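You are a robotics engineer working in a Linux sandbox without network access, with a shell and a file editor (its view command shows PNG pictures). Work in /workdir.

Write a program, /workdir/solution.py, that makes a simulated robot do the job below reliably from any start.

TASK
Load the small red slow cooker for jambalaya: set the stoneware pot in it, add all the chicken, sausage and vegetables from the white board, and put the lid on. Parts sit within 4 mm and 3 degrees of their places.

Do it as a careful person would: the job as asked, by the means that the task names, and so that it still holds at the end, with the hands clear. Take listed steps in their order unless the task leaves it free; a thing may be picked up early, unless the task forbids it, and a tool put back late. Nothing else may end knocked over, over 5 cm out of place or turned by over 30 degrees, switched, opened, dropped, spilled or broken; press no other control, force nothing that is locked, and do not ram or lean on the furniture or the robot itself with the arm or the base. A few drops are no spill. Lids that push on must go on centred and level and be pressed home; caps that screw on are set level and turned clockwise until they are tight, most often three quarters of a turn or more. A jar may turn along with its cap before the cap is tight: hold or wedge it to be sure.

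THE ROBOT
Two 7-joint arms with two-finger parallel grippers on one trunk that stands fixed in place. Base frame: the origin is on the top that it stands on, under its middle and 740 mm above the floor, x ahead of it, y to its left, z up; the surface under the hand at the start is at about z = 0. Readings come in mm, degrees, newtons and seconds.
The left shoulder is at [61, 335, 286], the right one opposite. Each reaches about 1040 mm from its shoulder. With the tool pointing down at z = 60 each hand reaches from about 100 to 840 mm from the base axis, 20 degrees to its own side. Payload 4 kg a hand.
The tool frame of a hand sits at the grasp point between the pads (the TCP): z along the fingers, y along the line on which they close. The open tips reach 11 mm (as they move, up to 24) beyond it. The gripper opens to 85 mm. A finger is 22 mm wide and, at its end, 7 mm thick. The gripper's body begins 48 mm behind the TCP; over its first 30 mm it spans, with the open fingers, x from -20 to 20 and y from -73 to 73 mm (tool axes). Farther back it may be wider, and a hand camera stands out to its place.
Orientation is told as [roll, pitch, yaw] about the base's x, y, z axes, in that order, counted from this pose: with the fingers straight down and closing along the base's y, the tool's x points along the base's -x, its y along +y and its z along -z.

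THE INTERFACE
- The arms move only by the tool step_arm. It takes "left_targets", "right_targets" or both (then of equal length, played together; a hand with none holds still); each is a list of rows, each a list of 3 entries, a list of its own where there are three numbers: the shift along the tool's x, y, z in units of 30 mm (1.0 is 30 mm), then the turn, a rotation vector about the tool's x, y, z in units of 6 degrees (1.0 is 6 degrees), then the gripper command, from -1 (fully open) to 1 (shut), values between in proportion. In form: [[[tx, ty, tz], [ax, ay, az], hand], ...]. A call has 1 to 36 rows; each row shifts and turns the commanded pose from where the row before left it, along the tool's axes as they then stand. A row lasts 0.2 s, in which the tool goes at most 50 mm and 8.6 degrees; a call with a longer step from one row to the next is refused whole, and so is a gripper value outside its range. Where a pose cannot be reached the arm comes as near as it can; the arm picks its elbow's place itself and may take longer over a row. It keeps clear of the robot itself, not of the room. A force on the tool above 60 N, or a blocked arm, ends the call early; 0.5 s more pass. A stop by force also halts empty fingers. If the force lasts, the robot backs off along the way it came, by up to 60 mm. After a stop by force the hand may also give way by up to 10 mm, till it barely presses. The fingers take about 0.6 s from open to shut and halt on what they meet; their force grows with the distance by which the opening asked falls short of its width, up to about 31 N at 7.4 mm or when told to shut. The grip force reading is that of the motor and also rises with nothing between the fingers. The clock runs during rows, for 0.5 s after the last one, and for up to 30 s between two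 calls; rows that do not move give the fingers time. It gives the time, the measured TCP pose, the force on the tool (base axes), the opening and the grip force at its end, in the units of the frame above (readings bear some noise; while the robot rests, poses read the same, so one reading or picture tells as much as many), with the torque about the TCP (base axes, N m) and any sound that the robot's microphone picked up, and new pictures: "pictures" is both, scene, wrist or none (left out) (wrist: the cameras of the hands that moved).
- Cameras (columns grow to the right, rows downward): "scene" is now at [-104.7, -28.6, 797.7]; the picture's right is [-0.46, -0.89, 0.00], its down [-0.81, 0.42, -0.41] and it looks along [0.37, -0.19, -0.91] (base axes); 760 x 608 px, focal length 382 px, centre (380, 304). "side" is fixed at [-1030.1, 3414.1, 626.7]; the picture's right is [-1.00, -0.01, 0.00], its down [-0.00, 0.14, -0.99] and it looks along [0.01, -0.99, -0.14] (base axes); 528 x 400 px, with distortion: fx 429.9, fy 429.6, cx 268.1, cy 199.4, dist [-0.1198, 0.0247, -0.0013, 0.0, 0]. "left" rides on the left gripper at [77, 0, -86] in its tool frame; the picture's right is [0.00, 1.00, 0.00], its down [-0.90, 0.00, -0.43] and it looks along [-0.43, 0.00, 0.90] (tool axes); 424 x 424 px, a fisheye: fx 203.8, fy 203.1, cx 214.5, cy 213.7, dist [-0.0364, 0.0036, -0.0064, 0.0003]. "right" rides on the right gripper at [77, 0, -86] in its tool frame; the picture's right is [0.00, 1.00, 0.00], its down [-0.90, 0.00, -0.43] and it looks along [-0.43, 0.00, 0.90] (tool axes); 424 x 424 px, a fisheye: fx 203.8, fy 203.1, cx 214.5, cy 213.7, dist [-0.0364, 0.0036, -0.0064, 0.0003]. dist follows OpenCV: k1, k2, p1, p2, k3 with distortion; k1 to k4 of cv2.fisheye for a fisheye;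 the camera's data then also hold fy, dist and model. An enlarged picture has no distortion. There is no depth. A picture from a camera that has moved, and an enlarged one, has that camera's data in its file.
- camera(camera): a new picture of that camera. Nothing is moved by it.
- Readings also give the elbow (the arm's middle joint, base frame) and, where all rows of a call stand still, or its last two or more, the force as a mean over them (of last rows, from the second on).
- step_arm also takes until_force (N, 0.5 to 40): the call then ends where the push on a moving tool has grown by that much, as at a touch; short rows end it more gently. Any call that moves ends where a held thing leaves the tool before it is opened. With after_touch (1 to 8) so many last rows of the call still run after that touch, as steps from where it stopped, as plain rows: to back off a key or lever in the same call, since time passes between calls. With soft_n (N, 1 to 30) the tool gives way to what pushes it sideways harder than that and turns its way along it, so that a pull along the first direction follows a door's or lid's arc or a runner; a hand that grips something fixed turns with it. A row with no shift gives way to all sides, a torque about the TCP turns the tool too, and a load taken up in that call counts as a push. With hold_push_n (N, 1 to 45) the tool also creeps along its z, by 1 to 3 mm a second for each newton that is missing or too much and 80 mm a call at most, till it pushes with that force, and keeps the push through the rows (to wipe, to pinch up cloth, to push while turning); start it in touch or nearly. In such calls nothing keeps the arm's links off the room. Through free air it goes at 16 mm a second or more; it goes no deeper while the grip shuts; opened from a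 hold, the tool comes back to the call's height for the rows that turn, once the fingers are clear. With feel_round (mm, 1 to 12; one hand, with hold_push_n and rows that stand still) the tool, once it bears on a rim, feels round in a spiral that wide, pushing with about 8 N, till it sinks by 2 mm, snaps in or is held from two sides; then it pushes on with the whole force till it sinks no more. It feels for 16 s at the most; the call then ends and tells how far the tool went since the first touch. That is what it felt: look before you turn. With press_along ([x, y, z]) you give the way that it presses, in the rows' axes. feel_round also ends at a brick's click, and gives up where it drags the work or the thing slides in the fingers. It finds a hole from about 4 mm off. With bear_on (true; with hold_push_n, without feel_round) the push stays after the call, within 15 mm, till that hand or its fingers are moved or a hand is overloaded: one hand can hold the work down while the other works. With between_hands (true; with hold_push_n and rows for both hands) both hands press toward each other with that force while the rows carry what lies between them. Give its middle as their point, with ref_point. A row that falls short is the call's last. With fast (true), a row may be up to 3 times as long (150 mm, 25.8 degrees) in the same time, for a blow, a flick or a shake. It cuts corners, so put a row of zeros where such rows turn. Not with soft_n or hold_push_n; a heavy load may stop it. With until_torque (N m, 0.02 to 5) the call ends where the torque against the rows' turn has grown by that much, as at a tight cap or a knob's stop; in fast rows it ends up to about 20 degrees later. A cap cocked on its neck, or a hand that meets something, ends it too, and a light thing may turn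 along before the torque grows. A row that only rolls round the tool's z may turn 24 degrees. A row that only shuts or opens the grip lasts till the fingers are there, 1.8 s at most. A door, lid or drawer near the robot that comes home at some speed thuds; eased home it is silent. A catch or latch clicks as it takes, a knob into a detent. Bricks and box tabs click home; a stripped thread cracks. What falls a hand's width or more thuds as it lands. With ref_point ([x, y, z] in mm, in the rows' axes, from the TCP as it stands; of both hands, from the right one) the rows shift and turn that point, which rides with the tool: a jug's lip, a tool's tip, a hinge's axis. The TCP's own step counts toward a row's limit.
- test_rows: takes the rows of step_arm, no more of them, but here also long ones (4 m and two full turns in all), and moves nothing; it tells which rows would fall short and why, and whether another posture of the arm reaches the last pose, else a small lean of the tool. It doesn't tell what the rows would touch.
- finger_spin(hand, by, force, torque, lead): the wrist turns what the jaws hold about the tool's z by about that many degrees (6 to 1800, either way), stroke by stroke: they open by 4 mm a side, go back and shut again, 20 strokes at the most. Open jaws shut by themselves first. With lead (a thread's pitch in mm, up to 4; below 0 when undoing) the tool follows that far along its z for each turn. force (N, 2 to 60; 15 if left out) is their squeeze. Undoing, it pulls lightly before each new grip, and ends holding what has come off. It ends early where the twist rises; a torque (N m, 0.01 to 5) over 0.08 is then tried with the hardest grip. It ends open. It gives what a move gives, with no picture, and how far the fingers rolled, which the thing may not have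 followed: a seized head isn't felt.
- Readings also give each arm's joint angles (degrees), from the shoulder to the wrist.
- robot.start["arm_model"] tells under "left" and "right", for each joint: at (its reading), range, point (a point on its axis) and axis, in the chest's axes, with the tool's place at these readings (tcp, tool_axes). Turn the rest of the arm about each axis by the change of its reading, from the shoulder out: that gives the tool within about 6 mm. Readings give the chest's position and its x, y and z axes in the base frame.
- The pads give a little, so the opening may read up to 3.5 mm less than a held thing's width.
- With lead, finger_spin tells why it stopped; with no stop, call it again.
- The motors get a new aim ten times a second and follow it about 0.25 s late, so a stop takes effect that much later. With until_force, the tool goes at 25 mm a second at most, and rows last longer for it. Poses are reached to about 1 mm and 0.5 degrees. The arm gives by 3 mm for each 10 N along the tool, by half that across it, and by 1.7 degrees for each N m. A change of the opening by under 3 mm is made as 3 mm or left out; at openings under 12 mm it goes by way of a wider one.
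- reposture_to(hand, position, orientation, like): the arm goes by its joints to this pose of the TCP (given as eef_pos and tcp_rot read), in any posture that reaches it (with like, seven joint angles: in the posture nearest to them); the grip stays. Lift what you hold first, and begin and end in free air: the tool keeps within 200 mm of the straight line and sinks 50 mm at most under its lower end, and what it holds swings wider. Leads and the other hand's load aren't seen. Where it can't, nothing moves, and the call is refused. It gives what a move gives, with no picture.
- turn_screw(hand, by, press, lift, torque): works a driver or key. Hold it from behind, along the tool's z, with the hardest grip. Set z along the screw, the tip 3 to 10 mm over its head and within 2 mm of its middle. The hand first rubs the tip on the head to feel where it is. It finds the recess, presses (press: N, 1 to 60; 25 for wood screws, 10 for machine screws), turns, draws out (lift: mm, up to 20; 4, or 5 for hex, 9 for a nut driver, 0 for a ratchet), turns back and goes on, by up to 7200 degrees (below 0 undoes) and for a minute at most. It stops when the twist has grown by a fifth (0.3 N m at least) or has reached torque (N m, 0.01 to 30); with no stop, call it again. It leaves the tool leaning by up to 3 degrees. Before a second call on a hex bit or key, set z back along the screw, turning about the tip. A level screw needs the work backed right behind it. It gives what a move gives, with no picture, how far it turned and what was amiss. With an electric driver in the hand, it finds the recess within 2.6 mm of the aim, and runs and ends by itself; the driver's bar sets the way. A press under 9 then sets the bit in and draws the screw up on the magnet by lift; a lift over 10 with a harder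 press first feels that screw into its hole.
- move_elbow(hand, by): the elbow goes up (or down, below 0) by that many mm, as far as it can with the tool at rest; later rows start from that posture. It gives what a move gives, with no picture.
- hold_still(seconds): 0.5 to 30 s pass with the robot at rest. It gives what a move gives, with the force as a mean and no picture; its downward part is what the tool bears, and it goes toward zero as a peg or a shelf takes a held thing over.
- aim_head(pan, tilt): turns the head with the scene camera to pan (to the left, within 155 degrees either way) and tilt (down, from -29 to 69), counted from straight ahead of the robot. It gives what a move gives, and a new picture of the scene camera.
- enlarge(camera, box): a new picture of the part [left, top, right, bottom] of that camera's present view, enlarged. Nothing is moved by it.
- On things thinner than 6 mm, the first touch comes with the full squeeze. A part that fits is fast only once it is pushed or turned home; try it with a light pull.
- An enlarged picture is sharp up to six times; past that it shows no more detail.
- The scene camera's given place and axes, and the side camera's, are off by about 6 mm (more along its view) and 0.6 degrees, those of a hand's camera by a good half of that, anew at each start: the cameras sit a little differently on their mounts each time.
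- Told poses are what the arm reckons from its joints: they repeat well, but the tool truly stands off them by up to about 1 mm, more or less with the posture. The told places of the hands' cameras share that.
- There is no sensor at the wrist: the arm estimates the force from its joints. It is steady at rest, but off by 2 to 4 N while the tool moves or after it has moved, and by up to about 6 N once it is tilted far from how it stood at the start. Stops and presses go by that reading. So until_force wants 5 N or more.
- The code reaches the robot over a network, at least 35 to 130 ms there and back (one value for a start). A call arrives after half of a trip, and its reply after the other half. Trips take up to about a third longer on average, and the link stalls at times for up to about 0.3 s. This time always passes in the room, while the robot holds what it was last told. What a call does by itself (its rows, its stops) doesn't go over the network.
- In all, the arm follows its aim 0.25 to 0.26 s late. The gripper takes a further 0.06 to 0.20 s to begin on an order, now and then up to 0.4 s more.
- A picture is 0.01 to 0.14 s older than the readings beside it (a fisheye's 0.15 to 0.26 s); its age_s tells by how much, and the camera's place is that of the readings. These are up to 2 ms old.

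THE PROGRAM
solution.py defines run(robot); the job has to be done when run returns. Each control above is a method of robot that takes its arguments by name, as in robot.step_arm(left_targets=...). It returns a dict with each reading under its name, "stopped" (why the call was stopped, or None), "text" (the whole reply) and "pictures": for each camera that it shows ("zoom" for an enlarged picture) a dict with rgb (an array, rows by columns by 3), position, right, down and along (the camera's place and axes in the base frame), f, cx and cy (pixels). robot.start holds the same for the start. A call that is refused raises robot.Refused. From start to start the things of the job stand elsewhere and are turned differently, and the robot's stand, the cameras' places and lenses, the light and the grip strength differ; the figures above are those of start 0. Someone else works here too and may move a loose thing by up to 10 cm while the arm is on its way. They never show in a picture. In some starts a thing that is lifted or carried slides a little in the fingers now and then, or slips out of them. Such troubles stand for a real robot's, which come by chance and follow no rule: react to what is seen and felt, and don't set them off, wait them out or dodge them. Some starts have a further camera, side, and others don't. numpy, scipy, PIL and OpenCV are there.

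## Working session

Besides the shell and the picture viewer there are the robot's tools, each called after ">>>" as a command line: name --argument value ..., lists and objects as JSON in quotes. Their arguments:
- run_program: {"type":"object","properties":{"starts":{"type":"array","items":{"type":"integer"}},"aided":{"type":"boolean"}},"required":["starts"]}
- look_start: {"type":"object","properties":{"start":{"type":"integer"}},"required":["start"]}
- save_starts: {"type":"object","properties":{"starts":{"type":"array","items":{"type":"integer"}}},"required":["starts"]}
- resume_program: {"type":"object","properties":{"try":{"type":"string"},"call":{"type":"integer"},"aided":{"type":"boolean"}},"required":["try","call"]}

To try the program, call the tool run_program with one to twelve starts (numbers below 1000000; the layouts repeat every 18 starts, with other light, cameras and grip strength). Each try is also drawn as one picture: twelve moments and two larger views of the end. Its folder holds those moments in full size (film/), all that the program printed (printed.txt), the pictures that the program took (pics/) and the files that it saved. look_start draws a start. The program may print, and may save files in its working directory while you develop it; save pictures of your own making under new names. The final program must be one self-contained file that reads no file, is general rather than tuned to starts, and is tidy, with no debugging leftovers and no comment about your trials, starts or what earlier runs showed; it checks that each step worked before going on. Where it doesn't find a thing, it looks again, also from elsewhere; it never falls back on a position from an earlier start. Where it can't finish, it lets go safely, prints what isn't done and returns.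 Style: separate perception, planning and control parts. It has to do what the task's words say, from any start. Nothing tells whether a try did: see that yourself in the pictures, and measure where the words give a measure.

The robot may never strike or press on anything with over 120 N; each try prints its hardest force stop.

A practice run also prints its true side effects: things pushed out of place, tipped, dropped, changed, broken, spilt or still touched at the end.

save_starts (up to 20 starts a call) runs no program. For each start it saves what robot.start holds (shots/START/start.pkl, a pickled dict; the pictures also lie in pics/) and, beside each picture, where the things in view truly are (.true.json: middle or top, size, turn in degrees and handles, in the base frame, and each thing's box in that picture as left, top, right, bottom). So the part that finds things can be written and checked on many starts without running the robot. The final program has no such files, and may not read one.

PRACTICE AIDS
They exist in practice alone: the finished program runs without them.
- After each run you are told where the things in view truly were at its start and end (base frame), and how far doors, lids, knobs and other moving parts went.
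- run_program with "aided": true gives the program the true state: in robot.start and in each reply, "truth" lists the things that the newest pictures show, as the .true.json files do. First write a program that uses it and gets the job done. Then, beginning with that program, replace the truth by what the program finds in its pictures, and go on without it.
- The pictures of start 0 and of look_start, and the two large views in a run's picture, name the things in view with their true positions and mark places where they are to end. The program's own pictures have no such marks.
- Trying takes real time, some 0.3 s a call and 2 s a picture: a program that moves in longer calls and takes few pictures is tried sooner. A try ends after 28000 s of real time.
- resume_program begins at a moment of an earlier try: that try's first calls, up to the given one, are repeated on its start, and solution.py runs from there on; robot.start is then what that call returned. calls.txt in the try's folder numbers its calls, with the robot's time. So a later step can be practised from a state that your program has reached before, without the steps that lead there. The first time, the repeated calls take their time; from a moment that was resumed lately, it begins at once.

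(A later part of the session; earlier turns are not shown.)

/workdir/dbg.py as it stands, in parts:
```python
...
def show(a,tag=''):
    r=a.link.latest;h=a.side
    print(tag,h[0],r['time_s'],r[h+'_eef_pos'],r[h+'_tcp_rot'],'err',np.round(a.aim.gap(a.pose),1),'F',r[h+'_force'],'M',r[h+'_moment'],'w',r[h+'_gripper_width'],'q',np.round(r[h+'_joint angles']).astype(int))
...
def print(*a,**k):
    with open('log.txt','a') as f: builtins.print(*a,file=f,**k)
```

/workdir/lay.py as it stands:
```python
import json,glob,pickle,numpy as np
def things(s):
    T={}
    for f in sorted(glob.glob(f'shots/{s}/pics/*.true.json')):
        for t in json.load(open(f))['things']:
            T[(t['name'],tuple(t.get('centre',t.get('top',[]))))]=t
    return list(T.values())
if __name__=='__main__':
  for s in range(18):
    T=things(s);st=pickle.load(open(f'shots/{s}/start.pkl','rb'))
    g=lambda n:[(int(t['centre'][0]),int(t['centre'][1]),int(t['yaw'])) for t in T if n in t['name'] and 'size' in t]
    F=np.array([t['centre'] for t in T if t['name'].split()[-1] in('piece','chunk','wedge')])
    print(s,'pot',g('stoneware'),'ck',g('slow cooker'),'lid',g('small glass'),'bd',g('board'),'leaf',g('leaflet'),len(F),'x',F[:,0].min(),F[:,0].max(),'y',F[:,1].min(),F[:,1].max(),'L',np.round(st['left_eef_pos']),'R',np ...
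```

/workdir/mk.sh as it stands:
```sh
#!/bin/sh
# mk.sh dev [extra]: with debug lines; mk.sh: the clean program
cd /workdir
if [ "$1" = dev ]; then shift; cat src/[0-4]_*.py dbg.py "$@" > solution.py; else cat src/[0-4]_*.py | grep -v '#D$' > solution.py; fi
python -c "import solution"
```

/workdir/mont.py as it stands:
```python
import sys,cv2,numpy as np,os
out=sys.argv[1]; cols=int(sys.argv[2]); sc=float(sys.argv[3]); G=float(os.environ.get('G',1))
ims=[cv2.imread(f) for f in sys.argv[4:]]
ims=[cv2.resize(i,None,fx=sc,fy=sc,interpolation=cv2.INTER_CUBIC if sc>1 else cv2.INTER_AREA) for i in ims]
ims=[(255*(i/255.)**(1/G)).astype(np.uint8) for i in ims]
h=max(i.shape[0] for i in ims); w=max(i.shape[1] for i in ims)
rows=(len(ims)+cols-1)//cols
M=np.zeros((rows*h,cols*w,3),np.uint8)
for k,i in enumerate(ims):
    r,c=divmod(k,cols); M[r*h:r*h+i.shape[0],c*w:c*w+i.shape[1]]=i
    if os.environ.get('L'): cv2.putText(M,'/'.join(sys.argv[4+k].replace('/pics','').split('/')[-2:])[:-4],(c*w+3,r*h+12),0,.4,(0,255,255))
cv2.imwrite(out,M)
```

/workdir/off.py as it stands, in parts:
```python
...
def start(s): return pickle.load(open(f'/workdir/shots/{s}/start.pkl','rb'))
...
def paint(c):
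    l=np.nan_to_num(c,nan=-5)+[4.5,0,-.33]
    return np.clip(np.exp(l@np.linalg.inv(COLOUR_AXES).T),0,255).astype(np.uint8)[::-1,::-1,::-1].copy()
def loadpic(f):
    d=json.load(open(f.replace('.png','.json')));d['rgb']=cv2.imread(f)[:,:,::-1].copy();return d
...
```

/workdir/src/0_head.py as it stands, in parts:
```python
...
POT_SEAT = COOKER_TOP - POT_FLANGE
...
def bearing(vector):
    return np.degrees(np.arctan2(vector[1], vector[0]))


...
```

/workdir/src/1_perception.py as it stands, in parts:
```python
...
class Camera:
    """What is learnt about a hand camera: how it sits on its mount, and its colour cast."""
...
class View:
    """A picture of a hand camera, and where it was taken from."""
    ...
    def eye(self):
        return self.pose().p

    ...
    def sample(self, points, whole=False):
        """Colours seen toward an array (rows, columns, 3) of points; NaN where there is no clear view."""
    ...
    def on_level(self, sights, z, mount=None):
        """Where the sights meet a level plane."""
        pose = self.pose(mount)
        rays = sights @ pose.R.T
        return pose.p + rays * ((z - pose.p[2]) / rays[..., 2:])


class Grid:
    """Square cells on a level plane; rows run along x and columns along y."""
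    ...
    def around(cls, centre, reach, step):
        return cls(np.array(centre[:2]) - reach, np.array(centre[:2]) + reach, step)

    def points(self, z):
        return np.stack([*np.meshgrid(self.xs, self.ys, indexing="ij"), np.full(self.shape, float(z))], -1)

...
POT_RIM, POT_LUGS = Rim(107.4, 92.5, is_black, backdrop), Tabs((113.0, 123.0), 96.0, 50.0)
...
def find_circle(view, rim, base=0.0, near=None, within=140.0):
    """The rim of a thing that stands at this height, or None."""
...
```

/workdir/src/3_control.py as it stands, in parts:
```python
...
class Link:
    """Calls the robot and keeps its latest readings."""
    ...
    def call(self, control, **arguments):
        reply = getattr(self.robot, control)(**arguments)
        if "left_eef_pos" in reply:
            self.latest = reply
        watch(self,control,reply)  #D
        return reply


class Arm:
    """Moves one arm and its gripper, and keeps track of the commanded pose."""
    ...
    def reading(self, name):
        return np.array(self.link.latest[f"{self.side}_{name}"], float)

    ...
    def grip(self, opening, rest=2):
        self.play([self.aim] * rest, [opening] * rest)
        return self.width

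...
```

```bash
cd /workdir && grep -v 'pic call' runs/013_start5/log.txt | cut -c1-220 | head -150; echo ======; grep -v 'pic call' runs/013_start17/log.txt | cut -c1-220 | tail -22; cat runs/013_start5/printed.txt | head
```

```text
  begin path 1 score 35.0 None r 10.2 [110.3, -615.6, 330.3] [0.0, 0.0, 100.0] err [0.4 0. ] F [-1.4, -0.1, 0.1] M [0.09, -0.19, 0.14] w 85.1 q [-24  -6  52 106   5  78  -6]
  begin path 1 score 38.0 None l 34.1 [59.3, 620.1, 330.4] [0.2, 0.1, -89.7] err [0.9 0.4] F [0.9, -1.6, 0.2] M [0.28, 0.24, 0.01] w 85.1 q [-60  -4  29 105   2  78  -2]
SURVEY t 57.9 (750.0, -750.0) leaf [array([540., -20., 540., 400.]), array([ 550., -690.,  550., -270.])] ('cooker', array([ 347.6, -288.2,    0. ])) ('pot', array([ 317.6, -614.4,    0. ])) ('lid', array([ 547.5, -137.6
    11 celery(468,24) celery(351,105) chicken(59,86) chicken(391,-83) onion(286,-66) pepper(230,153) sausage(50,-80) sausage(113,-188) sausage(443,98) tomato(125,-89) tomato(220,88)
  calib 4 [0.84, 2.08, -1.25, -0.2, -0.08, 0.03, 346.71, -290.06] [0.27, 0.43, 0.34, 0.32]
  yaw 90.0 [-0.6 -0.2]
  cooker [ 346.7 -290.1    0. ] 89.6 TRUE small red slow cooker err [ 0.7 -0.1] z [0.0, 118.0] yaw -90.0 tilt 0 yawerr -0.4
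  pot circle (0.81, array([ 315.8, -613.5,   92.5]), 108.0)
  yaw 32.0 [-0.8 -0.7]
  pot [ 315.8 -613.5    0. ] 31.2 TRUE black stoneware pot err [0.8 0.5] z [0.0, 96.0] yaw 31.0 tilt 0 yawerr 0.2
pot plan 12.1 aside 30
  stands (0.23, array([-2.1, -0.1, 92.5]), 108.8)
  feel 0.0 None [-0.3  1.9  1.9]
pot grip r 92.1 [361.1, -530.3, 85.2] [39.1, 0.1, 151.0] err [1.  0.9] F [-1.8, 1.1, 5.2] M [0.51, -0.24, 0.12] w 18.9 q [ 20  43  35 117  21  41 -37]
pot over r 101.7 [299.1, -206.0, 229.4] [39.8, 0.0, -150.3] err [1.8 0.2] F [-0.6, 0.3, -9.4] M [0.71, 0.22, 0.25] w 18.9 q [ 73  15  10 121  32  71 -50]
  stands (0.37, array([  0. ,  -0.8, 116.5]), 114.2)
  feel 12.4 stopped in row 25 (right hand): the force on the tool changed by as mu [-1.8  1.4 -7.3]
pot released r 119.3 [274.4, -163.3, 203.6] [32.8, 0.0, -150.5] err [1.3 0.3] F [-1.3, 0.0, -0.5] M [-0.08, -0.16, 0.29] w 33.3 q [ 73  16   7 119  26  67 -51]
  pot circle (0.64, array([ 348.7, -290.5,  128.5]), 108.6)
  yaw 92.0 [-0.1  0.6]
  pot [ 348.7 -290.5   36. ] 92.3 TRUE black stoneware pot err [-0.3 -0.5] z [36.0, 132.0] yaw 92.0 tilt 0 yawerr 0.3
align 2.0 2.7
  feel 0.0 None [-0.2  0.9  0. ]
slid r 133.9 [348.2, -185.4, 136.9] [0.4, 0.0, 179.7] err [1.1 0.6] F [-0.1, 0.4, 0.1] M [-0.12, -0.12, 0.15] w 42.2 q [ 49  18  27 124 -12  41 -14]
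  pot circle (0.81, array([ 348. , -291.4,  128.5]), 108.2)
  yaw 90.0 [-0.1  0.1]
  pot [ 348.  -291.4   36. ] 90.0 TRUE black stoneware pot err [0.  0.6] z [36.0, 132.0] yaw 90.0 tilt 0 yawerr -0.0
align 1.9 0.4
piece chicken [391.1 -83.   15. ] right tries 0 t 140.0
  grasp [389.4 -85.9  15. ] slant 0 score 10.1 open 49 tcp [390.5 -85.9  34.4] lean 0
  piece [389.4 -85.9  15. ] None TRUE chicken piece err [-1.6  1.1] z [8.0, 33.0] yaw 104.0 tilt 0
  recheck [ 0.5 -3.1  0. ] across 0.5
  feel 0.0 None [ 0.4  0.7 -1.4]
  width 27.2 [ 0.5  0.7 -1.3]
  pot circle (0.76, array([ 348. , -291.1,  128.5]), 108.2)
  yaw 90.0 [-0.2  0. ]
  pot [ 348.  -291.1   36. ] 89.9 TRUE black stoneware pot err [-0.   0.9] z [36.0, 132.0] yaw 90.0 tilt 0 yawerr -0.1
  feel 0.0 None [ 0.   0.4 -0.4]
  drop [11.  19.1 56.9] score 21.9 contents 0 w 26.9
piece chicken [58.5 86.1 15. ] right tries 0 t 171.8
  grasp [57.1 83.  15. ] slant 2 score 8.6 open 51 tcp [57.8 82.7 26.4] lean 0
  piece [57.1 83.  15. ] None TRUE chicken piece err [ 0.1 -1. ] z [0.0, 25.0] yaw -43.0 tilt 0
  recheck [0.4 1.2 0. ] across -0.1
  feel 0.0 None [-1.6  1.2  0.5]
  width 34.9 [-1.5  1.3  0.9]
  pot circle (0.81, array([ 348.1, -291.5,  128.5]), 108.1)
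  yaw 90.0 [-0.2  0.1]
  pot [ 348.1 -291.5   36. ] 89.9 TRUE black stoneware pot err [0.1 0.5] z [36.0, 132.0] yaw 90.0 tilt 0 yawerr -0.1
  feel 0.0 None [-1.   0.1 -0.2]
  drop [-11.  -19.1  56.9] score 20.9 contents 49 w 34.9
piece sausage [ 113.2 -188.5   15. ] right tries 0 t 208.1
  begin path 0 score 6.2 None r 219.5 [132.3, -158.2, 106.4] [0.4, -24.4, -120.3] err [0.3 0.6] F [-0.4, 1.5, 0.3] M [-0.12, -0.02, 0.09] w 46.4 q [ 70  24   8 129  -5  51   1]
  grasp [ 112.8 -192.8   15. ] slant 12 score 6.2 open 50 tcp [ 115.3 -188.1   28.8] lean 24
  piece [ 112.8 -192.8   15. ] None TRUE sausage piece err [-1.2 -0.8] z [0.0, 24.0] yaw 169.0 tilt 0
  recheck [-3.1 -7.1  0. ] across 0.8
  feel 0.0 None [0.  2.2 0.5]
  width 23.0 [0.1 2.1 0.7]
  pot circle (0.82, array([ 348.1, -291.5,  128.5]), 108.2)
  yaw 90.0 [-0.1  0. ]
  pot [ 348.1 -291.5   36. ] 90.0 TRUE black stoneware pot err [0.1 0.5] z [36.0, 132.0] yaw 90.0 tilt 0 yawerr -0.0
  feel 0.0 None [-1.   0.8 -0.2]
  drop [-36.4  21.   56.9] score 21.9 contents 93 w 23.0
  begin path 1 score 21.1 None l 254.6 [403.0, -236.5, 267.5] [0.0, -0.2, 45.1] err [0.7 0.2] F [-1.1, 1.2, -0.3] M [-0.15, -0.16, -0.07] w 85.1 q [ 59  58  -1  20   1 102  76]
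  calib 2 [5.67, 5.68, -0.42, -0.05, 0.57, 0.3, 342.99, -278.46] [1.04, 1.4]
piece sausage [ 50.6 -83.3  15. ] left tries 0 t 258.4
  begin path 0 score 5.9 None l 270.6 [62.3, -76.8, 110.7] [0.1, -0.1, 89.9] err [0.9 0.2] F [-1.8, 0.5, 0.1] M [0.05, -0.27, 0.11] w 46.4 q [ 95  28   7 110  -5  42   6]
  grasp [ 61.6 -77.1  15. ] slant 2 score 5.9 open 50 tcp [ 61.9 -77.1  26.4] lean 0
  piece [ 61.6 -77.1  15. ] None TRUE sausage piece err [9.6 5.9] z [0.0, 24.0] yaw -147.0 tilt 0
  recheck [-20.9   1.2   0. ] across 20.9
FAILED piece sausage [ 50.6 -83.3  15. ] the piece is not where it was seen
piece sausage [ 61.6 -77.1  15. ] left tries 1 t 271.6
  begin path 0 score 6.7 None l 283.1 [61.6, -88.6, 111.0] [0.2, -12.2, 120.0] err [0.5 0.3] F [-0.5, -0.4, 1.6] M [0.12, -0.05, 0.04] w 46.4 q [ 95  36  14  98 -15  60 -14]
  grasp [ 51.2 -70.7  15. ] slant 3 score 6.7 open 50 tcp [ 52.5 -73.   28.1] lean 12
  piece [ 51.2 -70.7  15. ] None TRUE sausage piece err [-0.8 12.3] z [0.0, 24.0] yaw -147.0 tilt 0
  recheck [-12.8 -10.9   0. ] across 16.6
FAILED piece sausage [ 61.6 -77.1  15. ] the piece is not where it was seen
piece sausage [ 51.2 -70.7  15. ] left tries 2 t 284.2
  not confirmed None
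piece sausage [ 55.4 -94.9  15. ] left tries 2 t 290.6
  begin path 2 score 22.6 None l 297.3 [-11.6, -132.8, 148.5] [0.0, -0.1, -149.8] err [0.8 0.2] F [-1.7, -0.7, -0.2] M [0.08, -0.19, 0.11] w 46.4 q [  83   33  -23   95   15   54 -142]
  begin path 0 score 7.4 None l 304.4 [49.9, -95.5, 111.9] [0.0, 0.0, 112.6] err [0.8 0.1] F [-1.1, 0.7, 0.6] M [0.08, -0.18, 0.05] w 46.4 q [ 61  39 -46 106  35  51 -57]
  grasp [ 50.2 -94.9  15. ] slant 2 score 7.4 open 50 tcp [ 50.1 -94.9  26.4] lean 0
  piece [ 50.2 -94.9  15. ] None TRUE sausage piece err [ -1.8 -11.9] z [0.0, 24.0] yaw -147.0 tilt 0
  recheck [-11.   14.1   0. ] across 4.7
  feel 0.0 None [-0.5 -0.2  1.3]
  width 23.7 [-0.8 -0.3  1.4]
  pot circle (0.81, array([ 335.4, -297.4,  128.5]), 106.8)
  yaw 90.0 [-0.7  0.2]
  pot [ 335.4 -297.4   36. ] 89.7 TRUE black stoneware pot err [-12.6  -5.4] z [36.0, 132.0] yaw 90.0 tilt 0 yawerr -0.3
  feel 0.0 None [-1.  -0.2  1.2]
  drop [ 0.  42.  56.9] score 16.3 contents 136 w 23.7
piece sausage [442.9  98.2  15. ] right tries 0 t 327.3
  begin path 1 score 39.3 None l 338.6 [59.9, 619.6, 330.0] [0.1, 0.1, -90.2] err [0.4 0.2] F [-0.6, 1.3, 1.6] M [-0.02, -0.06, 0.0] w 37.8 q [-37  -6  49 106   4  78  -5]
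  grasp [443.3  96.9  15. ] slant 1 score 11.4 open 49 tcp [443.4  96.8  26.4] lean 0
  piece [443.3  96.9  15. ] None TRUE sausage piece err [-0.7  0.9] z [0.0, 24.0] yaw 12.0 tilt 0
  recheck [-0.7 -0.8  0. ] across 0.1
  feel 0.0 None [-1.   0.3 -0.3]
  width 25.3 [-1.   0.2 -0.2]
  pot circle (0.74, array([ 347.9, -291.8,  128.5]), 108.2)
  yaw 90.0 [-0.3  0. ]
  pot [ 347.9 -291.8   36. ] 89.8 TRUE black stoneware pot err [-0.1  0.2] z [36.0, 132.0] yaw 90.0 tilt 0 yawerr -0.2
  feel 0.0 None [-0.2  1.9  0.4]
  drop [ 36.4 -21.   56.9] score 21.5 contents 188 w 25.3
piece onion [281.4 -70.5  15. ] right tries 0 t 372.4
  grasp [285.8 -71.   15. ] slant 1 score 11.3 open 50 tcp [285.8 -69.3  34.4] lean 0
  piece [285.8 -71.   15. ] None TRUE onion wedge err [ 3.8 -0. ] z [8.0, 29.0] yaw 56.0 tilt 0
  recheck [-3.8  0.   0. ] across -0.0
  feel 0.0 None [ 0.3  0.2 -0.3]
  width 26.2 [0.2 0.3 0. ]
  pot circle (0.81, array([ 348.2, -291.9,  128.5]), 108.2)
  yaw 90.0 [-0.1  0. ]
  pot [ 348.2 -291.9   36. ] 89.9 TRUE black stoneware pot err [0.2 0.1] z [36.0, 132.0] yaw 90.0 tilt 0 yawerr -0.1
  feel 0.0 None [ 0.1 -0.4 -0.7]
  drop [36.4 21.  56.9] score 16.8 contents 219 w 26.2
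piece pepper [230.2 152.7  15. ] right tries 0 t 403.4
  grasp [232.8 152.   15. ] slant 0 score 11.6 open 50 tcp [233.5 152.3  34.4] lean 0
  piece [232.8 152.   15. ] None TRUE bell pepper piece err [-0.2 -2. ] z [0.0, 29.0] yaw -68.0 tilt 16
  recheck [-0.4 -0.3  0. ] across -0.5
  feel 0.0 None [-1.7  0.   1. ]
  width 25.3 [-1.8 -0.1  0.9]
  pot circle (0.78, array([ 347.8, -291.1,  128.5]), 108.1)
  yaw 90.0 [-0.2  0. ]
  pot [ 347.8 -291.1   36. ] 89.9 TRUE black stoneware pot err [-0.2  0.9] z [36.0, 132.0] yaw 90.0 tilt 0 yawerr -0.1
  feel 7.8 stopped in row 6 (right hand): the force on the tool changed by as muc [-0.2  0.5  0.2]
  drop [36.4 21.  56.9] score 16.0 contents 242 w 25.0
piece celery [469.7  23.1  15. ] right tries 0 t 435.4
  grasp [469.9  21.5  15. ] slant 0 score 10.9 open 50 tcp [470.   21.5  26.4] lean 0
  piece [469.9  21.5  15. ] None TRUE celery piece err [-1.1  0.5] z [0.0, 18.0] yaw -62.0 tilt 0
  recheck [-1.   1.5  0. ] across -0.1
  feel 0.0 None [-0.9  1.   0.2]
  width 21.1 [-0.1  1.6  2.5]
  pot circle (0.83, array([ 347.5, -291.1,  128.5]), 108.1)
  yaw 90.0 [-0.4  0. ]
  pot [ 347.5 -291.1   36. ] 89.8 TRUE black stoneware pot err [-0.5  0.9] z [36.0, 132.0] yaw 90.0 tilt 0 yawerr -0.2
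  feel 7.2 stopped in row 6 (right hand): the force on the tool changed by as muc [-1.1  1.6  1.8]
  drop [36.4 21.  56.9] score 15.3 contents 227 w 20.5
piece celery [349.  104.6  15. ] right tries 0 t 468.8
  grasp [349.6 103.3  15. ] slant 0 score 11.2 open 49 tcp [349.6 103.3  34.4] lean 0
  piece [349.6 103.3  15. ] None TRUE celery piece err [-1.4  0.3] z [8.0, 26.0] yaw -122.0 tilt 0
  recheck [-0.8 -1.9  0. ] across 0.2
  feel 0.0 None [-0.8  0.7  0.3]
  width 20.5 [-0.8  0.9  3.2]
  pot circle (0.81, array([ 348.1, -291.3,  128.5]), 108.1)
  yaw 90.0 [-0.1  0.1]
  pot [ 348.1 -291.3   36. ] 90.0 TRUE black stoneware pot err [0.1 0.7] z [36.0, 132.0] yaw 90.0 tilt 0 yawerr 0.0
  feel 0.0 None [-1.3 -0.1 -0.4]
  drop [22.   0.  56.9] score 14.1 contents 272 w 19.8
piece tomato [ 123.1 -103.4   15. ] right tries 0 t 500.0
  grasp [126.  -91.9  15. ] slant 3 score 8.5 open 54 tcp [128.7 -91.5  28.1] lean 12
  piece [126.  -91.9  15. ] None TRUE tomato chunk err [-0.   0.1] z [0.0, 21.0] yaw -82.0 tilt 0
======
  pot circle (0.83, array([ 232.3, -585. ,  128.5]), 108.0)
  yaw 10.0 [-0.8 -0.8]
  pot [ 232.3 -585.    36. ] 9.2 TRUE black stoneware pot err [0.3 0. ] z [36.0, 132.0] yaw -171.0 tilt 0 yawerr 0.2
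  feel 0.0 None [ 2.4 -0.2 -1.2]
  drop [  0.  -42.   56.9] score 16.3 contents 314 w 16.4
piece tomato [ 442.4 -195.1   15. ] right tries 0 t 603.5
  grasp [ 441.4 -194.3   15. ] slant 1 score 11.1 open 51 tcp [ 441.4 -194.3   26.4] lean 0
  piece [ 441.4 -194.3   15. ] None TRUE tomato chunk err [-0.6 -0.3] z [0.0, 21.0] yaw 71.0 tilt 0
  recheck [1. 1. 0.] across 0.6
  feel 0.0 None [1.9 0.2 0.6]
  width 17.1 [2.1 0.2 0.9]
  pot circle (0.83, array([ 232.3, -585.1,  128.5]), 108.2)
  yaw 10.0 [-0.8 -0.9]
  pot [ 232.3 -585.1   36. ] 9.1 TRUE black stoneware pot err [ 0.3 -0.1] z [36.0, 132.0] yaw -171.0 tilt 0 yawerr 0.1
  feel 7.4 stopped in row 6 (right hand): the force on the tool changed by as muc [ 2.   0.4 -0.3]
  drop [ 0.  42.  56.9] score 13.9 contents 348 w 16.4
    ! 380 step_arm right hand out of reach, approached as far as the arm can: row 22 (row 22: joint 6, 7 at its end (1 is at the shoulder); short by 22.0 mm and 8.0 degrees)
  begin path 0 score 27.9 out of reach r 664.2 [169.4, -237.1, 373.2] [0.2, -0.3, -56.1] err [0. 0.] F [2.1, -0.5, 0.2] M [0.07, 0.03, 0.11] w 30.4 q [ -85  -53  -23  111  -21  118 -175]
FAILED add_food out of reach
Stopped, as out of reach. Not done: not all the food is in the pot; the lid is not on.
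  begin path 1 score 36.2 None r 676.1 [60.3, -619.5, 330.4] [0.2, -0.1, 90.0] err [0.7 0.2] F [1.8, 0.2, 0.4] M [0.18, 0.13, -0.02] w 30.4 q [-84  -2   6 105   0  78   0]
end 676.1 ['chicken', 'chicken', 'sausage', 'sausage', 'sausage', 'onion', 'pepper', 'celery', 'celery', 'tomato', 'tomato']
```

View /workdir/runs/013_start5/film.png

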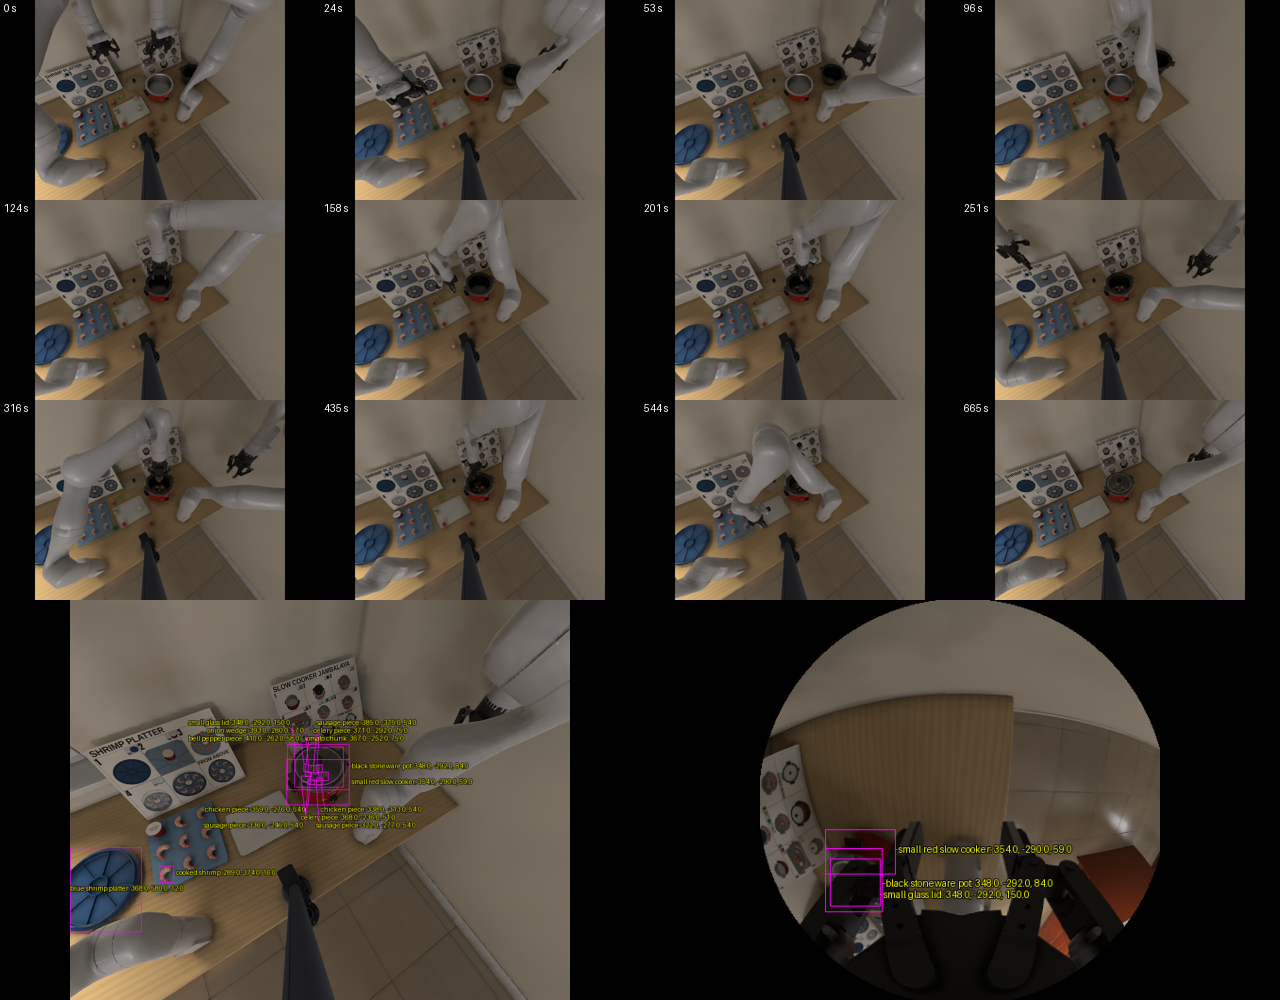

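```bash
cd /workdir && grep -n -B3 -A6 'piece tomato\|piece celery' runs/013_start5/log.txt | grep 'pic call\|piece \(tom\|cel\)' | head -20; sed -n 255,266p runs/013_start5/calls.txt | cut -c1-150; grep -n -B12 -A1 'calib 2' runs/013_start5/log.txt | cut -c1-160; ls runs/013_start5/pics | tr '\n' ' ' | cut -c1-1500
```

```text
173:piece celery [469.7  23.1  15. ] right tries 0 t 435.4
174-    [pic call 249 ['right'] ]
177-    [pic call 253 ['right'] ]
187:piece celery [349.  104.6  15. ] right tries 0 t 468.8
188-    [pic call 268 ['right'] ]
191-    [pic call 272 ['right'] ]
201:piece tomato [ 123.1 -103.4   15. ] right tries 0 t 500.0
202-    [pic call 287 ['right'] ]
205-    [pic call 291 ['right'] ]
215:piece tomato [217.   85.1  15. ] right tries 0 t 532.7
216-    [pic call 306 ['right'] ]
219-    [pic call 310 ['right'] ]
255 449.4 s step_arm
256 450.8 s step_arm
257 453.0 s step_arm
258 456.8 s step_arm
259 457.8 s hold_still
260 457.9 s camera
261 461.9 s step_arm
262 463.4 s step_arm
263 465.3 s step_arm
264 466.6 s step_arm
265 468.8 s step_arm
266 472.0 s step_arm
82-  recheck [-3.1 -7.1  0. ] across 0.8
83-  feel 0.0 None [0.  2.2 0.5]
84-  width 23.0 [0.1 2.1 0.7]
85-    [pic call 132 ['right'] ]
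86-  pot circle (0.82, array([ 348.1, -291.5,  128.5]), 108.2)
87-  yaw 90.0 [-0.1  0. ]
88-  pot [ 348.1 -291.5   36. ] 90.0 TRUE black stoneware pot err [0.1 0.5] z [36.0, 132.0] yaw 90.0 tilt 0 yawerr -0.0
89-  feel 0.0 None [-1.   0.8 -0.2]
90-  drop [-36.4  21.   56.9] score 21.9 contents 93 w 23.0
91-  begin path 1 score 21.1 None l 254.6 [403.0, -236.5, 267.5] [0.0, -0.2, 45.1] err [0.7 0.2] F [-1.1, 1.2, -0.3] M [-0.15, -0.16, -0.07] w 85.1 q [ 59  58  
92-    [pic call 143 ['left'] ]
93-    [pic call 146 ['left'] ]
94:  calib 2 [5.67, 5.68, -0.42, -0.05, 0.57, 0.3, 342.99, -278.46] [1.04, 1.4]
95-piece sausage [ 50.6 -83.3  15. ] left tries 0 t 258.4
000_left.json 000_left.png 000_right.json 000_right.png 000_scene.json 000_scene.png 000_side.json 000_side.png 009_left.json 009_left.png 013_left.json 013_left.png 016_left.json 016_left.png 020_left.json 020_left.png 028_right.json 028_right.png 031_right.json 031_right.png 035_right.json 035_right.png 038_right.json 038_right.png 042_right.json 042_right.png 045_right.json 045_right.png 049_right.json 049_right.png 052_right.json 052_right.png 056_right.json 056_right.png 060_right.json 060_right.png 063_right.json 063_right.png 068_right.json 068_right.png 077_right.json 077_right.png 087_right.json 087_right.png 100_right.json 100_right.png 103_right.json 103_right.png 108_right.json 108_right.png 116_right.json 116_right.png 126_right.json 126_right.png 130_right.json 130_right.png 138_right.json 138_right.png 148_right.json 148_right.png 152_right.json 152_right.png 160_right.json 160_right.png 173_left.json 173_left.png 176_left.json 176_left.png 179_left.json 179_left.png 184_left.json 184_left.png 187_left.json 187_left.png 192_left.json 192_left.png 195_left.json 195_left.png 202_left.json 202_left.png 206_left.json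 206_left.png 214_left.json 214_left.png 227_right.json 227_right.png 231_right.json 231_right.png 239_right.json 239_right.png 248_right.json 248_right.png 252_right.json 252_right.png 260_right.json 260_right.png 268_right.json 268_right.png 273_right.json 273_right.png 280_right.json 280_right.png 289_right.json 289_right.png 293_right.json 293_right
```

```bash
cd /workdir && cat > exp.py <<'E'
def run(robot):
    link=Link(robot)
    robot.start.setdefault('chest axes',np.eye(3).tolist())
    R=Arm(link,'right');R.opening=R.width;w=round(R.width)
    show(R,'start');print(R.reading('grasp_force'))
    for o in list(range(w-9,14,-3))+[24,30,36]:
        R.grip(o,2);a=(R.width,float(R.reading('grasp_force')),link.latest['time_s'])
        link.call('hold_still',seconds=.5);print(o,a,R.width,float(R.reading('grasp_force')),link.latest['text'].split('right_gripper')[1][:0])
E
./mk.sh dev exp.py; python - <<'E'
from off import *
d='runs/013_start5/pics/';cam=Camera();V=[View(loadpic(d+f'{n}_left.png'),cam) for n in('000','009','173','176')][2:]
ims=[]
for v in V:
    c=find_circle(v,POT_RIM,POT_SEAT,np.array([348,-291,128.]));print(v.eye,bearing(v.told.R[:,0]),c.centre,c.radius,c.share)
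    G=Grid.around([348,-291],170,.8);im=paint(v.sample(G.points(128.5),whole=True))
    for p in v.on_level(c.sights,128.5): cv2.circle(im,(G.shape[1]-1-int((p[1]-G.ys[0])/.8),G.shape[0]-1-int((p[0]-G.xs[0])/.8)),1,(0,255,0),-1)
    ims.append(im)
cv2.imwrite('v/a.png',np.hstack(ims))
E
```

```text
[ 347.9 -291.2  353.3] 135.12802145447552 [ 346.6 -288.5  128.5] 105.41049399632904 0.8444444444444444
[ 236.4 -288.4  413.8] 119.96948423525262 [ 341.9 -288.9  128.5] 107.82112542840224 0.3333333333333333
```

>>> resume_program --try "013_start5" --call 255

```text
start 5: the program ran to its end; ended at 476 s after 24 calls; force stops 0; side effects: jam celery broken; jam pepper broken; jam sausage broken; picture: runs/014_start5/film.png
truly, at the start (base frame, mm): small red slow cooker middle [354.0, -290.0, 59.0], turned -90.0 degrees; black stoneware pot middle [315.0, -614.0, 48.0], turned 31.0 degrees; chicken piece middle [57.0, 84.0, 12.0], turned -43.0 degrees; chicken piece middle [391.0, -87.0, 20.0], turned 104.0 degrees; tomato chunk middle [126.0, -92.0, 10.0], turned -82.0 degrees; tomato chunk middle [221.0, 86.0, 18.0], turned 12.0 degrees; celery piece middle [351.0, 103.0, 17.0], turned -122.0 degrees; celery piece middle [471.0, 21.0, 9.0], turned -62.0 degrees; bell pepper piece middle [233.0, 154.0, 14.0], turned -68.0 degrees; onion wedge middle [282.0, -71.0, 18.0], turned 55.0 degrees; sausage piece middle [114.0, -192.0, 12.0], turned 169.0 degrees; sausage piece middle [444.0, 96.0, 12.0], turned 12.0 degrees; sausage piece middle [52.0, -83.0, 12.0], turned -147.0 degrees; small glass lid middle [548.0, -142.0, 26.0], turned -95.0 degrees; small cooker dial middle [226.0, -289.0, 49.0], turned to 0.0 degrees (shut 0.0, open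 180.0); white cutting board middle [306.0, -2.0, 4.0], turned -90.0 degrees
truly, at the end (base frame, mm): small red slow cooker middle [354.0, -290.0, 59.0], turned -90.0 degrees; black stoneware pot middle [348.0, -292.0, 84.0], turned 90.0 degrees; chicken piece middle [338.0, -313.0, 54.0], turned 167.0 degrees; chicken piece middle [359.0, -277.0, 54.0], turned 61.0 degrees; tomato chunk middle [126.0, -92.0, 10.0], turned -82.0 degrees; tomato chunk middle [221.0, 86.0, 18.0], turned 12.0 degrees; celery piece middle [351.0, 103.0, 17.0], turned -122.0 degrees; celery piece middle [472.0, 22.0, 9.0], turned -60.0 degrees; bell pepper piece middle [410.0, -262.0, 58.0], turned -37.0 degrees; onion wedge middle [392.0, -279.0, 57.0], turned -155.0 degrees; sausage piece middle [322.0, -277.0, 54.0], turned 77.0 degrees; sausage piece middle [385.0, -315.0, 54.0], turned -66.0 degrees; sausage piece middle [336.0, -246.0, 54.0], turned -169.0 degrees; small glass lid middle [548.0, -142.0, 26.0], turned -95.0 degrees; white cutting board middle [306.0, -2.0, 4.0], turned -90.0 degrees; cooked shrimp middle [457.0, 197.0, 16.0], turned -9.0 degrees
truly, parts that move: small cooker dial turns from 0 (shut) to 180 (open) degrees: 0 at the start, 0 to 0 on the way, 0 at the end
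```

View /workdir/v/a.png

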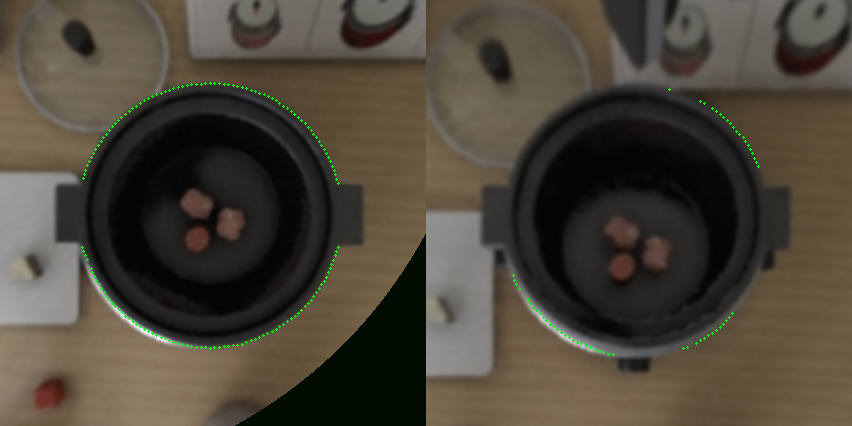

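```bash
cd /workdir && grep -v 'pic call' runs/014_start5/log.txt | cut -c1-200; grep -h 'width\|^  piece' runs/013_start{0,17}/log.txt | sed 's/.*TRUE//; s/err.*z/z/; s/\[.*\]$//' | paste - - | cut -c1-100
```

```text
start r 449.4 [470.5, 22.4, 26.5] [0.3, -0.2, -60.1] err [0. 0.] F [-0.9, 1.0, 0.2] M [-0.06, -0.33, 0.03] w 49.6 q [44 49  6 86 -6 44 84]
0.0
41 (40.6, 0.2, 450.6) 40.6 0.0 
38 (37.8, 0.0, 452.7) 37.8 0.1 
35 (34.9, 0.0, 454.9) 34.9 0.0 
32 (31.7, 0.2, 456.9) 31.7 0.1 
29 (28.8, 0.5, 459.0) 28.8 0.2 
26 (28.2, 5.4, 461.2) 28.2 5.5 
23 (27.2, 16.3, 463.5) 27.2 15.6 
20 (25.6, 21.1, 465.7) 25.6 21.3 
17 (23.7, 20.4, 468.3) 23.7 20.3 
24 (25.0, 1.1, 470.8) 25.0 1.1 
30 (29.4, 0.1, 473.1) 29.4 0.1 
36 (35.5, 0.0, 475.3) 35.5 0.1 
 chicken piece z [8.0, 33.0] yaw -146.0 tilt 0	  width 27.4 
 chicken piece z [8.0, 33.0] yaw -175.0 tilt 0	  width 34.6 
 sausage piece z [-1.0, 34.0] yaw 82.0 tilt 24	  width 25.8 
 sausage piece z [8.0, 32.0] yaw -101.0 tilt 0	  width 25.5 
 sausage piece z [0.0, 24.0] yaw -101.0 tilt 0	  width 25.5 
 onion wedge z [0.0, 21.0] yaw 121.0 tilt 0	  width 26.2 
 bell pepper piece z [8.0, 26.0] yaw 9.0 tilt 0	  width 27.7 
 celery piece z [0.0, 18.0] yaw 159.0 tilt 0	  width 25.8 
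 celery piece z [0.0, 18.0] yaw 154.0 tilt 0	  width 24.7 
 tomato chunk z [8.0, 29.0] yaw 173.0 tilt 0	  width 16.0 
 tomato chunk z [8.0, 29.0] yaw 9.0 tilt 0	  width 17.5 
 chicken piece z [8.0, 33.0] yaw 13.0 tilt 0	  width 32.9 
 chicken piece z [8.0, 33.0] yaw 110.0 tilt 0	  width 27.3 
 sausage piece z [8.0, 32.0] yaw 145.0 tilt 0	  width 0.0 
 sausage piece z [8.0, 32.0] yaw 136.0 tilt 0	  width 25.9 
 sausage piece z [0.0, 24.0] yaw -87.0 tilt 0	  width 25.2 
 sausage piece z [8.0, 32.0] yaw 135.0 tilt 0	  width 25.9 
 onion wedge z [0.0, 21.0] yaw 113.0 tilt 0	  width 25.9 
 bell pepper piece z [0.0, 18.0] yaw -89.0 tilt 0	  width 25.9 
 bell pepper piece z [0.0, 18.0] yaw -64.0 tilt 0	  width 28.3 
 celery piece z [0.0, 26.0] yaw -118.0 tilt 18	  width 22.4 
 celery piece z [0.0, 18.0] yaw -164.0 tilt 0	  width 24.1 
 tomato chunk z [8.0, 29.0] yaw 0.0 tilt 0	  width 16.8 
 tomato chunk z [0.0, 21.0] yaw 71.0 tilt 0	  width 17.1 
```

```bash
cd /workdir && grep -B9 -A3 'FAILED piece' runs/013_start17/log.txt | cut -c1-260; grep -h '!\|FAILED' runs/013_start{0,5}/log.txt | cut -c1-200; grep -h -A14 'lid \[' runs/013_start0/log.txt | cut -c1-220;  grep -A8 'lid grip' runs/013_start5/log.txt | cut -c1-220; ls runs/013_start0/pics/*.png | tail -7
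```

```text
  drop [-42.    0.   56.9] score 21.5 contents 41 w 27.3
piece sausage [ 391.1 -337.6   15. ] right tries 0 t 191.0
    [pic call 115 ['right'] ]
  grasp [ 387.  -337.4   15. ] slant 1 score 11.7 open 50 tcp [ 387.3 -337.4   34.4] lean 0
  piece [ 387.  -337.4   15. ] None TRUE sausage piece err [-0.  -0.4] z [8.0, 32.0] yaw 145.0 tilt 0
    [pic call 119 ['right'] ]
  recheck [-0.1 -4.   0. ] across -0.1
  feel 0.0 None [ 0.8 -0.5  0.2]
  width 0.0 [ 0.8 -0.5  0.3]
FAILED piece sausage [ 391.1 -337.6   15. ] the piece is not gripped
piece sausage [ 387.  -337.4   15. ] right tries 1 t 209.5
    [pic call 127 ['right'] ]
  not confirmed None
--
  begin path 0 score 6.0 None r 372.1 [159.6, -116.3, 106.1] [0.0, -24.0, -90.0] err [0.6 0. ] F [3.0, 0.6, 1.5] M [0.05, 0.34, -0.12] w 49.7 q [ 62  28 -15 122  15  55   2]
  grasp [ 159.4 -156.    15. ] slant 2 score 6.0 open 49 tcp [ 159.1 -150.8   28.8] lean 24
  piece [ 159.4 -156.    15. ] None TRUE bell pepper piece err [ 0.4 -0. ] z [0.0, 18.0] yaw -89.0 tilt 0
    [pic call 217 ['right'] ]
  recheck [0.4 2.5 0. ] across 0.4
  feel 0.0 None [2.8 0.2 0.4]
  width 25.9 [2.8 0.2 0.4]
    ! 222 step_arm heard: thud | stopped in row 9 (right hand): the held thing left the tool; the commanded pose is now the measured one
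  begin path 0 score 28.0 stopped in row 9 (right hand): the held thing left the tool; the commanded pose is now the measured one r 382.7 [174.2, -197.5, 214.2] [-7.7, -21.2, -50.2] err [0. 0.] F [4.0, -0.4, 0.3] M [0.14, 0.44, -0.08] w 0.0 q [ 51   3 -22 128 
FAILED piece pepper [ 164.7 -156.6   15. ] stopped in row 9 (right hand): the held thing left the tool; the commanded pose is now the measured one
  begin path 1 score 39.6 None r 389.6 [59.1, -620.3, 330.1] [0.1, 0.0, 89.8] err [0.9 0.2] F [1.4, -0.3, 0.1] M [0.18, -0.04, -0.16] w 0.0 q [-35  -6  51 106   5  78  -6]
  begin path 1 score 21.9 None l 396.9 [164.4, 287.0, 384.0] [-0.2, -0.2, 60.2] err [0.3 0.3] F [2.2, -0.9, 0.6] M [0.1, 0.46, 0.0] w 85.0 q [ 24 -28   0 112   0  97  97]
    [pic call 230 ['left'] ]
FAILED piece sausage [ 50.6 -83.3  15. ] the piece is not where it was seen
FAILED piece sausage [ 61.6 -77.1  15. ] the piece is not where it was seen
  lid [505.4 -44.8   0. ] None TRUE small glass lid err [1.4 1.2] z [0.0, 51.0] yaw -95.0 tilt 0
    [pic call 328 ['right'] ]
  stands (0.69, array([-1.1,  1.2,  3. ]), 97.7)
  feel 0.0 None [-0.7  0.2  0. ]
lid grip r 555.2 [504.8, -45.0, 59.7] [0.2, -0.2, 99.8] err [0.6 0.3] F [-1.6, -0.1, 2.8] M [-0.25, 0.31, 0.14] w 29.6 q [  26   46  -12   87   11   48 -121]
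    [pic call 334 ['right'] ]
  in hand (array([  0.1,   1.2, -55.6]), 0.5222222222222223, 97.63944314788905)
  lid [505.1 -43.6   9. ] None TRUE small glass lid err [0.1 1.4] z [5.0, 56.0] yaw -94.0 tilt 0
    [pic call 337 ['right'] ]
  feel 5.2 stopped in row 17 (right hand): the force on the tool changed by as mu [-1.   1.  -4.1]
lid down r 568.5 [299.9, -187.7, 183.6] [0.2, -0.2, 99.8] err [0. 0.] F [-1.0, 1.0, -4.1] M [-0.32, 0.07, 0.05] w 29.6 q [  16    7  -16  125    2   48 -113]
    [pic call 340 ['right'] ]
    [pic call 345 ['right'] ]
  lid [ 300.2 -187.2  124. ] None TRUE small glass lid err [0.2 0.8] z [124.0, 175.0] yaw -94.0 tilt 0
end 579.2 ['chicken', 'chicken', 'sausage', 'sausage', 'sausage', 'onion', 'pepper', 'celery', 'celery', 'tomato', 'tomato']
lid grip r 640.0 [548.1, -141.0, 59.5] [0.0, 0.2, -160.2] err [0.6 0.3] F [0.3, -0.6, -0.3] M [0.12, -0.06, 0.11] w 29.4 q [ 31  45  17  90 -16  48  12]
    [pic call 375 ['right'] ]
  in hand (array([ -0.3,  -0.7, -55.1]), 0.5388888888888889, 96.38543889266204)
  lid [ 547.2 -142.     9. ] None TRUE small glass lid err [-0.8 -0. ] z [4.0, 55.0] yaw -95.0 tilt 0
    [pic call 378 ['right'] ]
  feel 5.0 stopped in row 17 (right hand): the force on the tool changed by as mu [-0.3  1.8 -2.1]
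lid down r 653.0 [348.2, -291.4, 183.5] [0.0, 0.2, -160.2] err [0. 0.] F [-0.3, 1.8, -2.1] M [-0.3, 0.01, 0.12] w 29.4 q [ 28   8  23 125  -4  48  17]
    [pic call 381 ['right'] ]
    [pic call 386 ['right'] ]
runs/013_start0/pics/365_right.png
runs/013_start0/pics/368_right.png
runs/013_start0/pics/373_right.png
runs/013_start0/pics/379_right.png
runs/013_start0/pics/382_right.png
runs/013_start0/pics/385_right.png
runs/013_start0/pics/390_right.png
```

```bash
cd /workdir && grep -A40 'FAILED piece sausage' runs/013_start17/log.txt | grep -v 'pic call\|yaw 1\|pot ' | cut -c1-200 | head -24; grep -A60 'FAILED piece pepper' runs/013_start17/log.txt | grep 'SURVEY\|celery(\|piece' | cut -c1-200|head; ls runs/013_start17/pics/1[45]*.png; G=1.3 L=1 python mont.py v/a.png 4 0.8 runs/013_start17/pics/1[45]*.png runs/013_start0/pics/{379,382,385,390}_right.png
```

```text
FAILED piece sausage [ 391.1 -337.6   15. ] the piece is not gripped
piece sausage [ 387.  -337.4   15. ] right tries 1 t 209.5
  not confirmed None
piece sausage [ 319.7 -354.2   15. ] right tries 0 t 215.8
  grasp [ 323.2 -353.3   15. ] slant 1 score 9.8 open 50 tcp [ 323.4 -356.    36.1] lean 12
  recheck [-0.1  6.1  0. ] across 0.1
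  feel 0.0 None [ 0.6  0.7 -0.1]
  width 25.9 [0.6 0.6 0.4]
  feel 0.0 None [1.6 0.3 0.4]
  drop [-21.  -36.4  56.9] score 21.4 contents 89 w 25.9
piece sausage [ 122.5 -223.5   15. ] right tries 0 t 246.4
  begin path 1 score 18.0 None r 252.6 [75.1, -164.9, 149.7] [11.5, -2.9, 149.7] err [0.9 0.2] F [1.7, 0.4, 1.0] M [0.18, -0.11, -0.1] w 39.5 q [  50    6  -25  138   -5   47 -102]
  begin path 0 score 6.2 None r 261.4 [157.5, -188.5, 101.9] [0.1, -30.1, -135.2] err [1.  0.2] F [2.4, 1.5, 0.6] M [-0.14, 0.19, -0.07] w 47.6 q [ 37  30 -18 128   5  54 -14]
  grasp [ 121.9 -222.5   15. ] slant 12 score 6.2 open 50 tcp [ 126.7 -218.1   28.7] lean 30
  piece [ 121.9 -222.5   15. ] None TRUE sausage piece err [-1.1 -0.5] z [0.0, 24.0] yaw -87.0 tilt 0
  recheck [-7.3 -7.2  0. ] across -0.1
  feel 0.0 None [3.1 1.8 1. ]
  width 25.2 [3.2 1.8 1. ]
  feel 0.0 None [ 1.6  0.4 -0.5]
  drop [ 21.  -36.4  56.9] score 21.0 contents 142 w 25.2
piece sausage [ 257.7 -208.8   15. ] right tries 0 t 285.5
  begin path 1 score 2.6 None r 306.2 [263.2, -188.9, 118.9] [0.3, 12.2, 90.0] err [0.6 0.4] F [2.6, -0.9, 0.6] M [0.2, 0.33, -0.08] w 45.5 q [  80   20   44  132   -7   41 -121]
  grasp [ 263.  -209.1   15. ] slant 2 score 2.6 open 50 tcp [ 262.7 -206.5   36.1] lean 12
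  recheck [-1.1  2.8  0. ] across 1.1
FAILED piece pepper [ 164.7 -156.6   15. ] stopped in row 9 (right hand): the held thing left the tool; the commanded pose is now the measured one
SURVEY t 444.9 (755.0, -1050.0) leaf [array([ 545., -325.,  545.,   95.]), array([  538., -1005.,   552.,  -585.])] ('cooker', array([ 233.1, -583.8,    0. ])) ('pot', array([ 232.4, -585.1,   36. ]))
    5 celery(194,-322) celery(464,-296) pepper(166,-184) tomato(260,-409) tomato(442,-194)
piece pepper [ 165.7 -184.2   15. ] right tries 0 t 444.9
  piece [ 166.  -183.6   15. ] None TRUE bell pepper piece err [-0.  -0.6] z [0.0, 18.0] yaw -64.0 tilt 0
piece celery [ 194.2 -322.    15. ] right tries 0 t 495.7
  piece [ 194.3 -323.9   15. ] None TRUE celery piece err [ 2.3 -2.9] z [0.0, 26.0] yaw -118.0 tilt 18
piece celery [ 463.5 -296.    15. ] right tries 0 t 534.7
  piece [ 463.6 -298.4   15. ] None TRUE celery piece err [ 0.6 -0.4] z [0.0, 18.0] yaw -164.0 tilt 0
runs/013_start17/pics/140_right.png
runs/013_start17/pics/144_right.png
runs/013_start17/pics/154_right.png
runs/013_start17/pics/157_right.png
```

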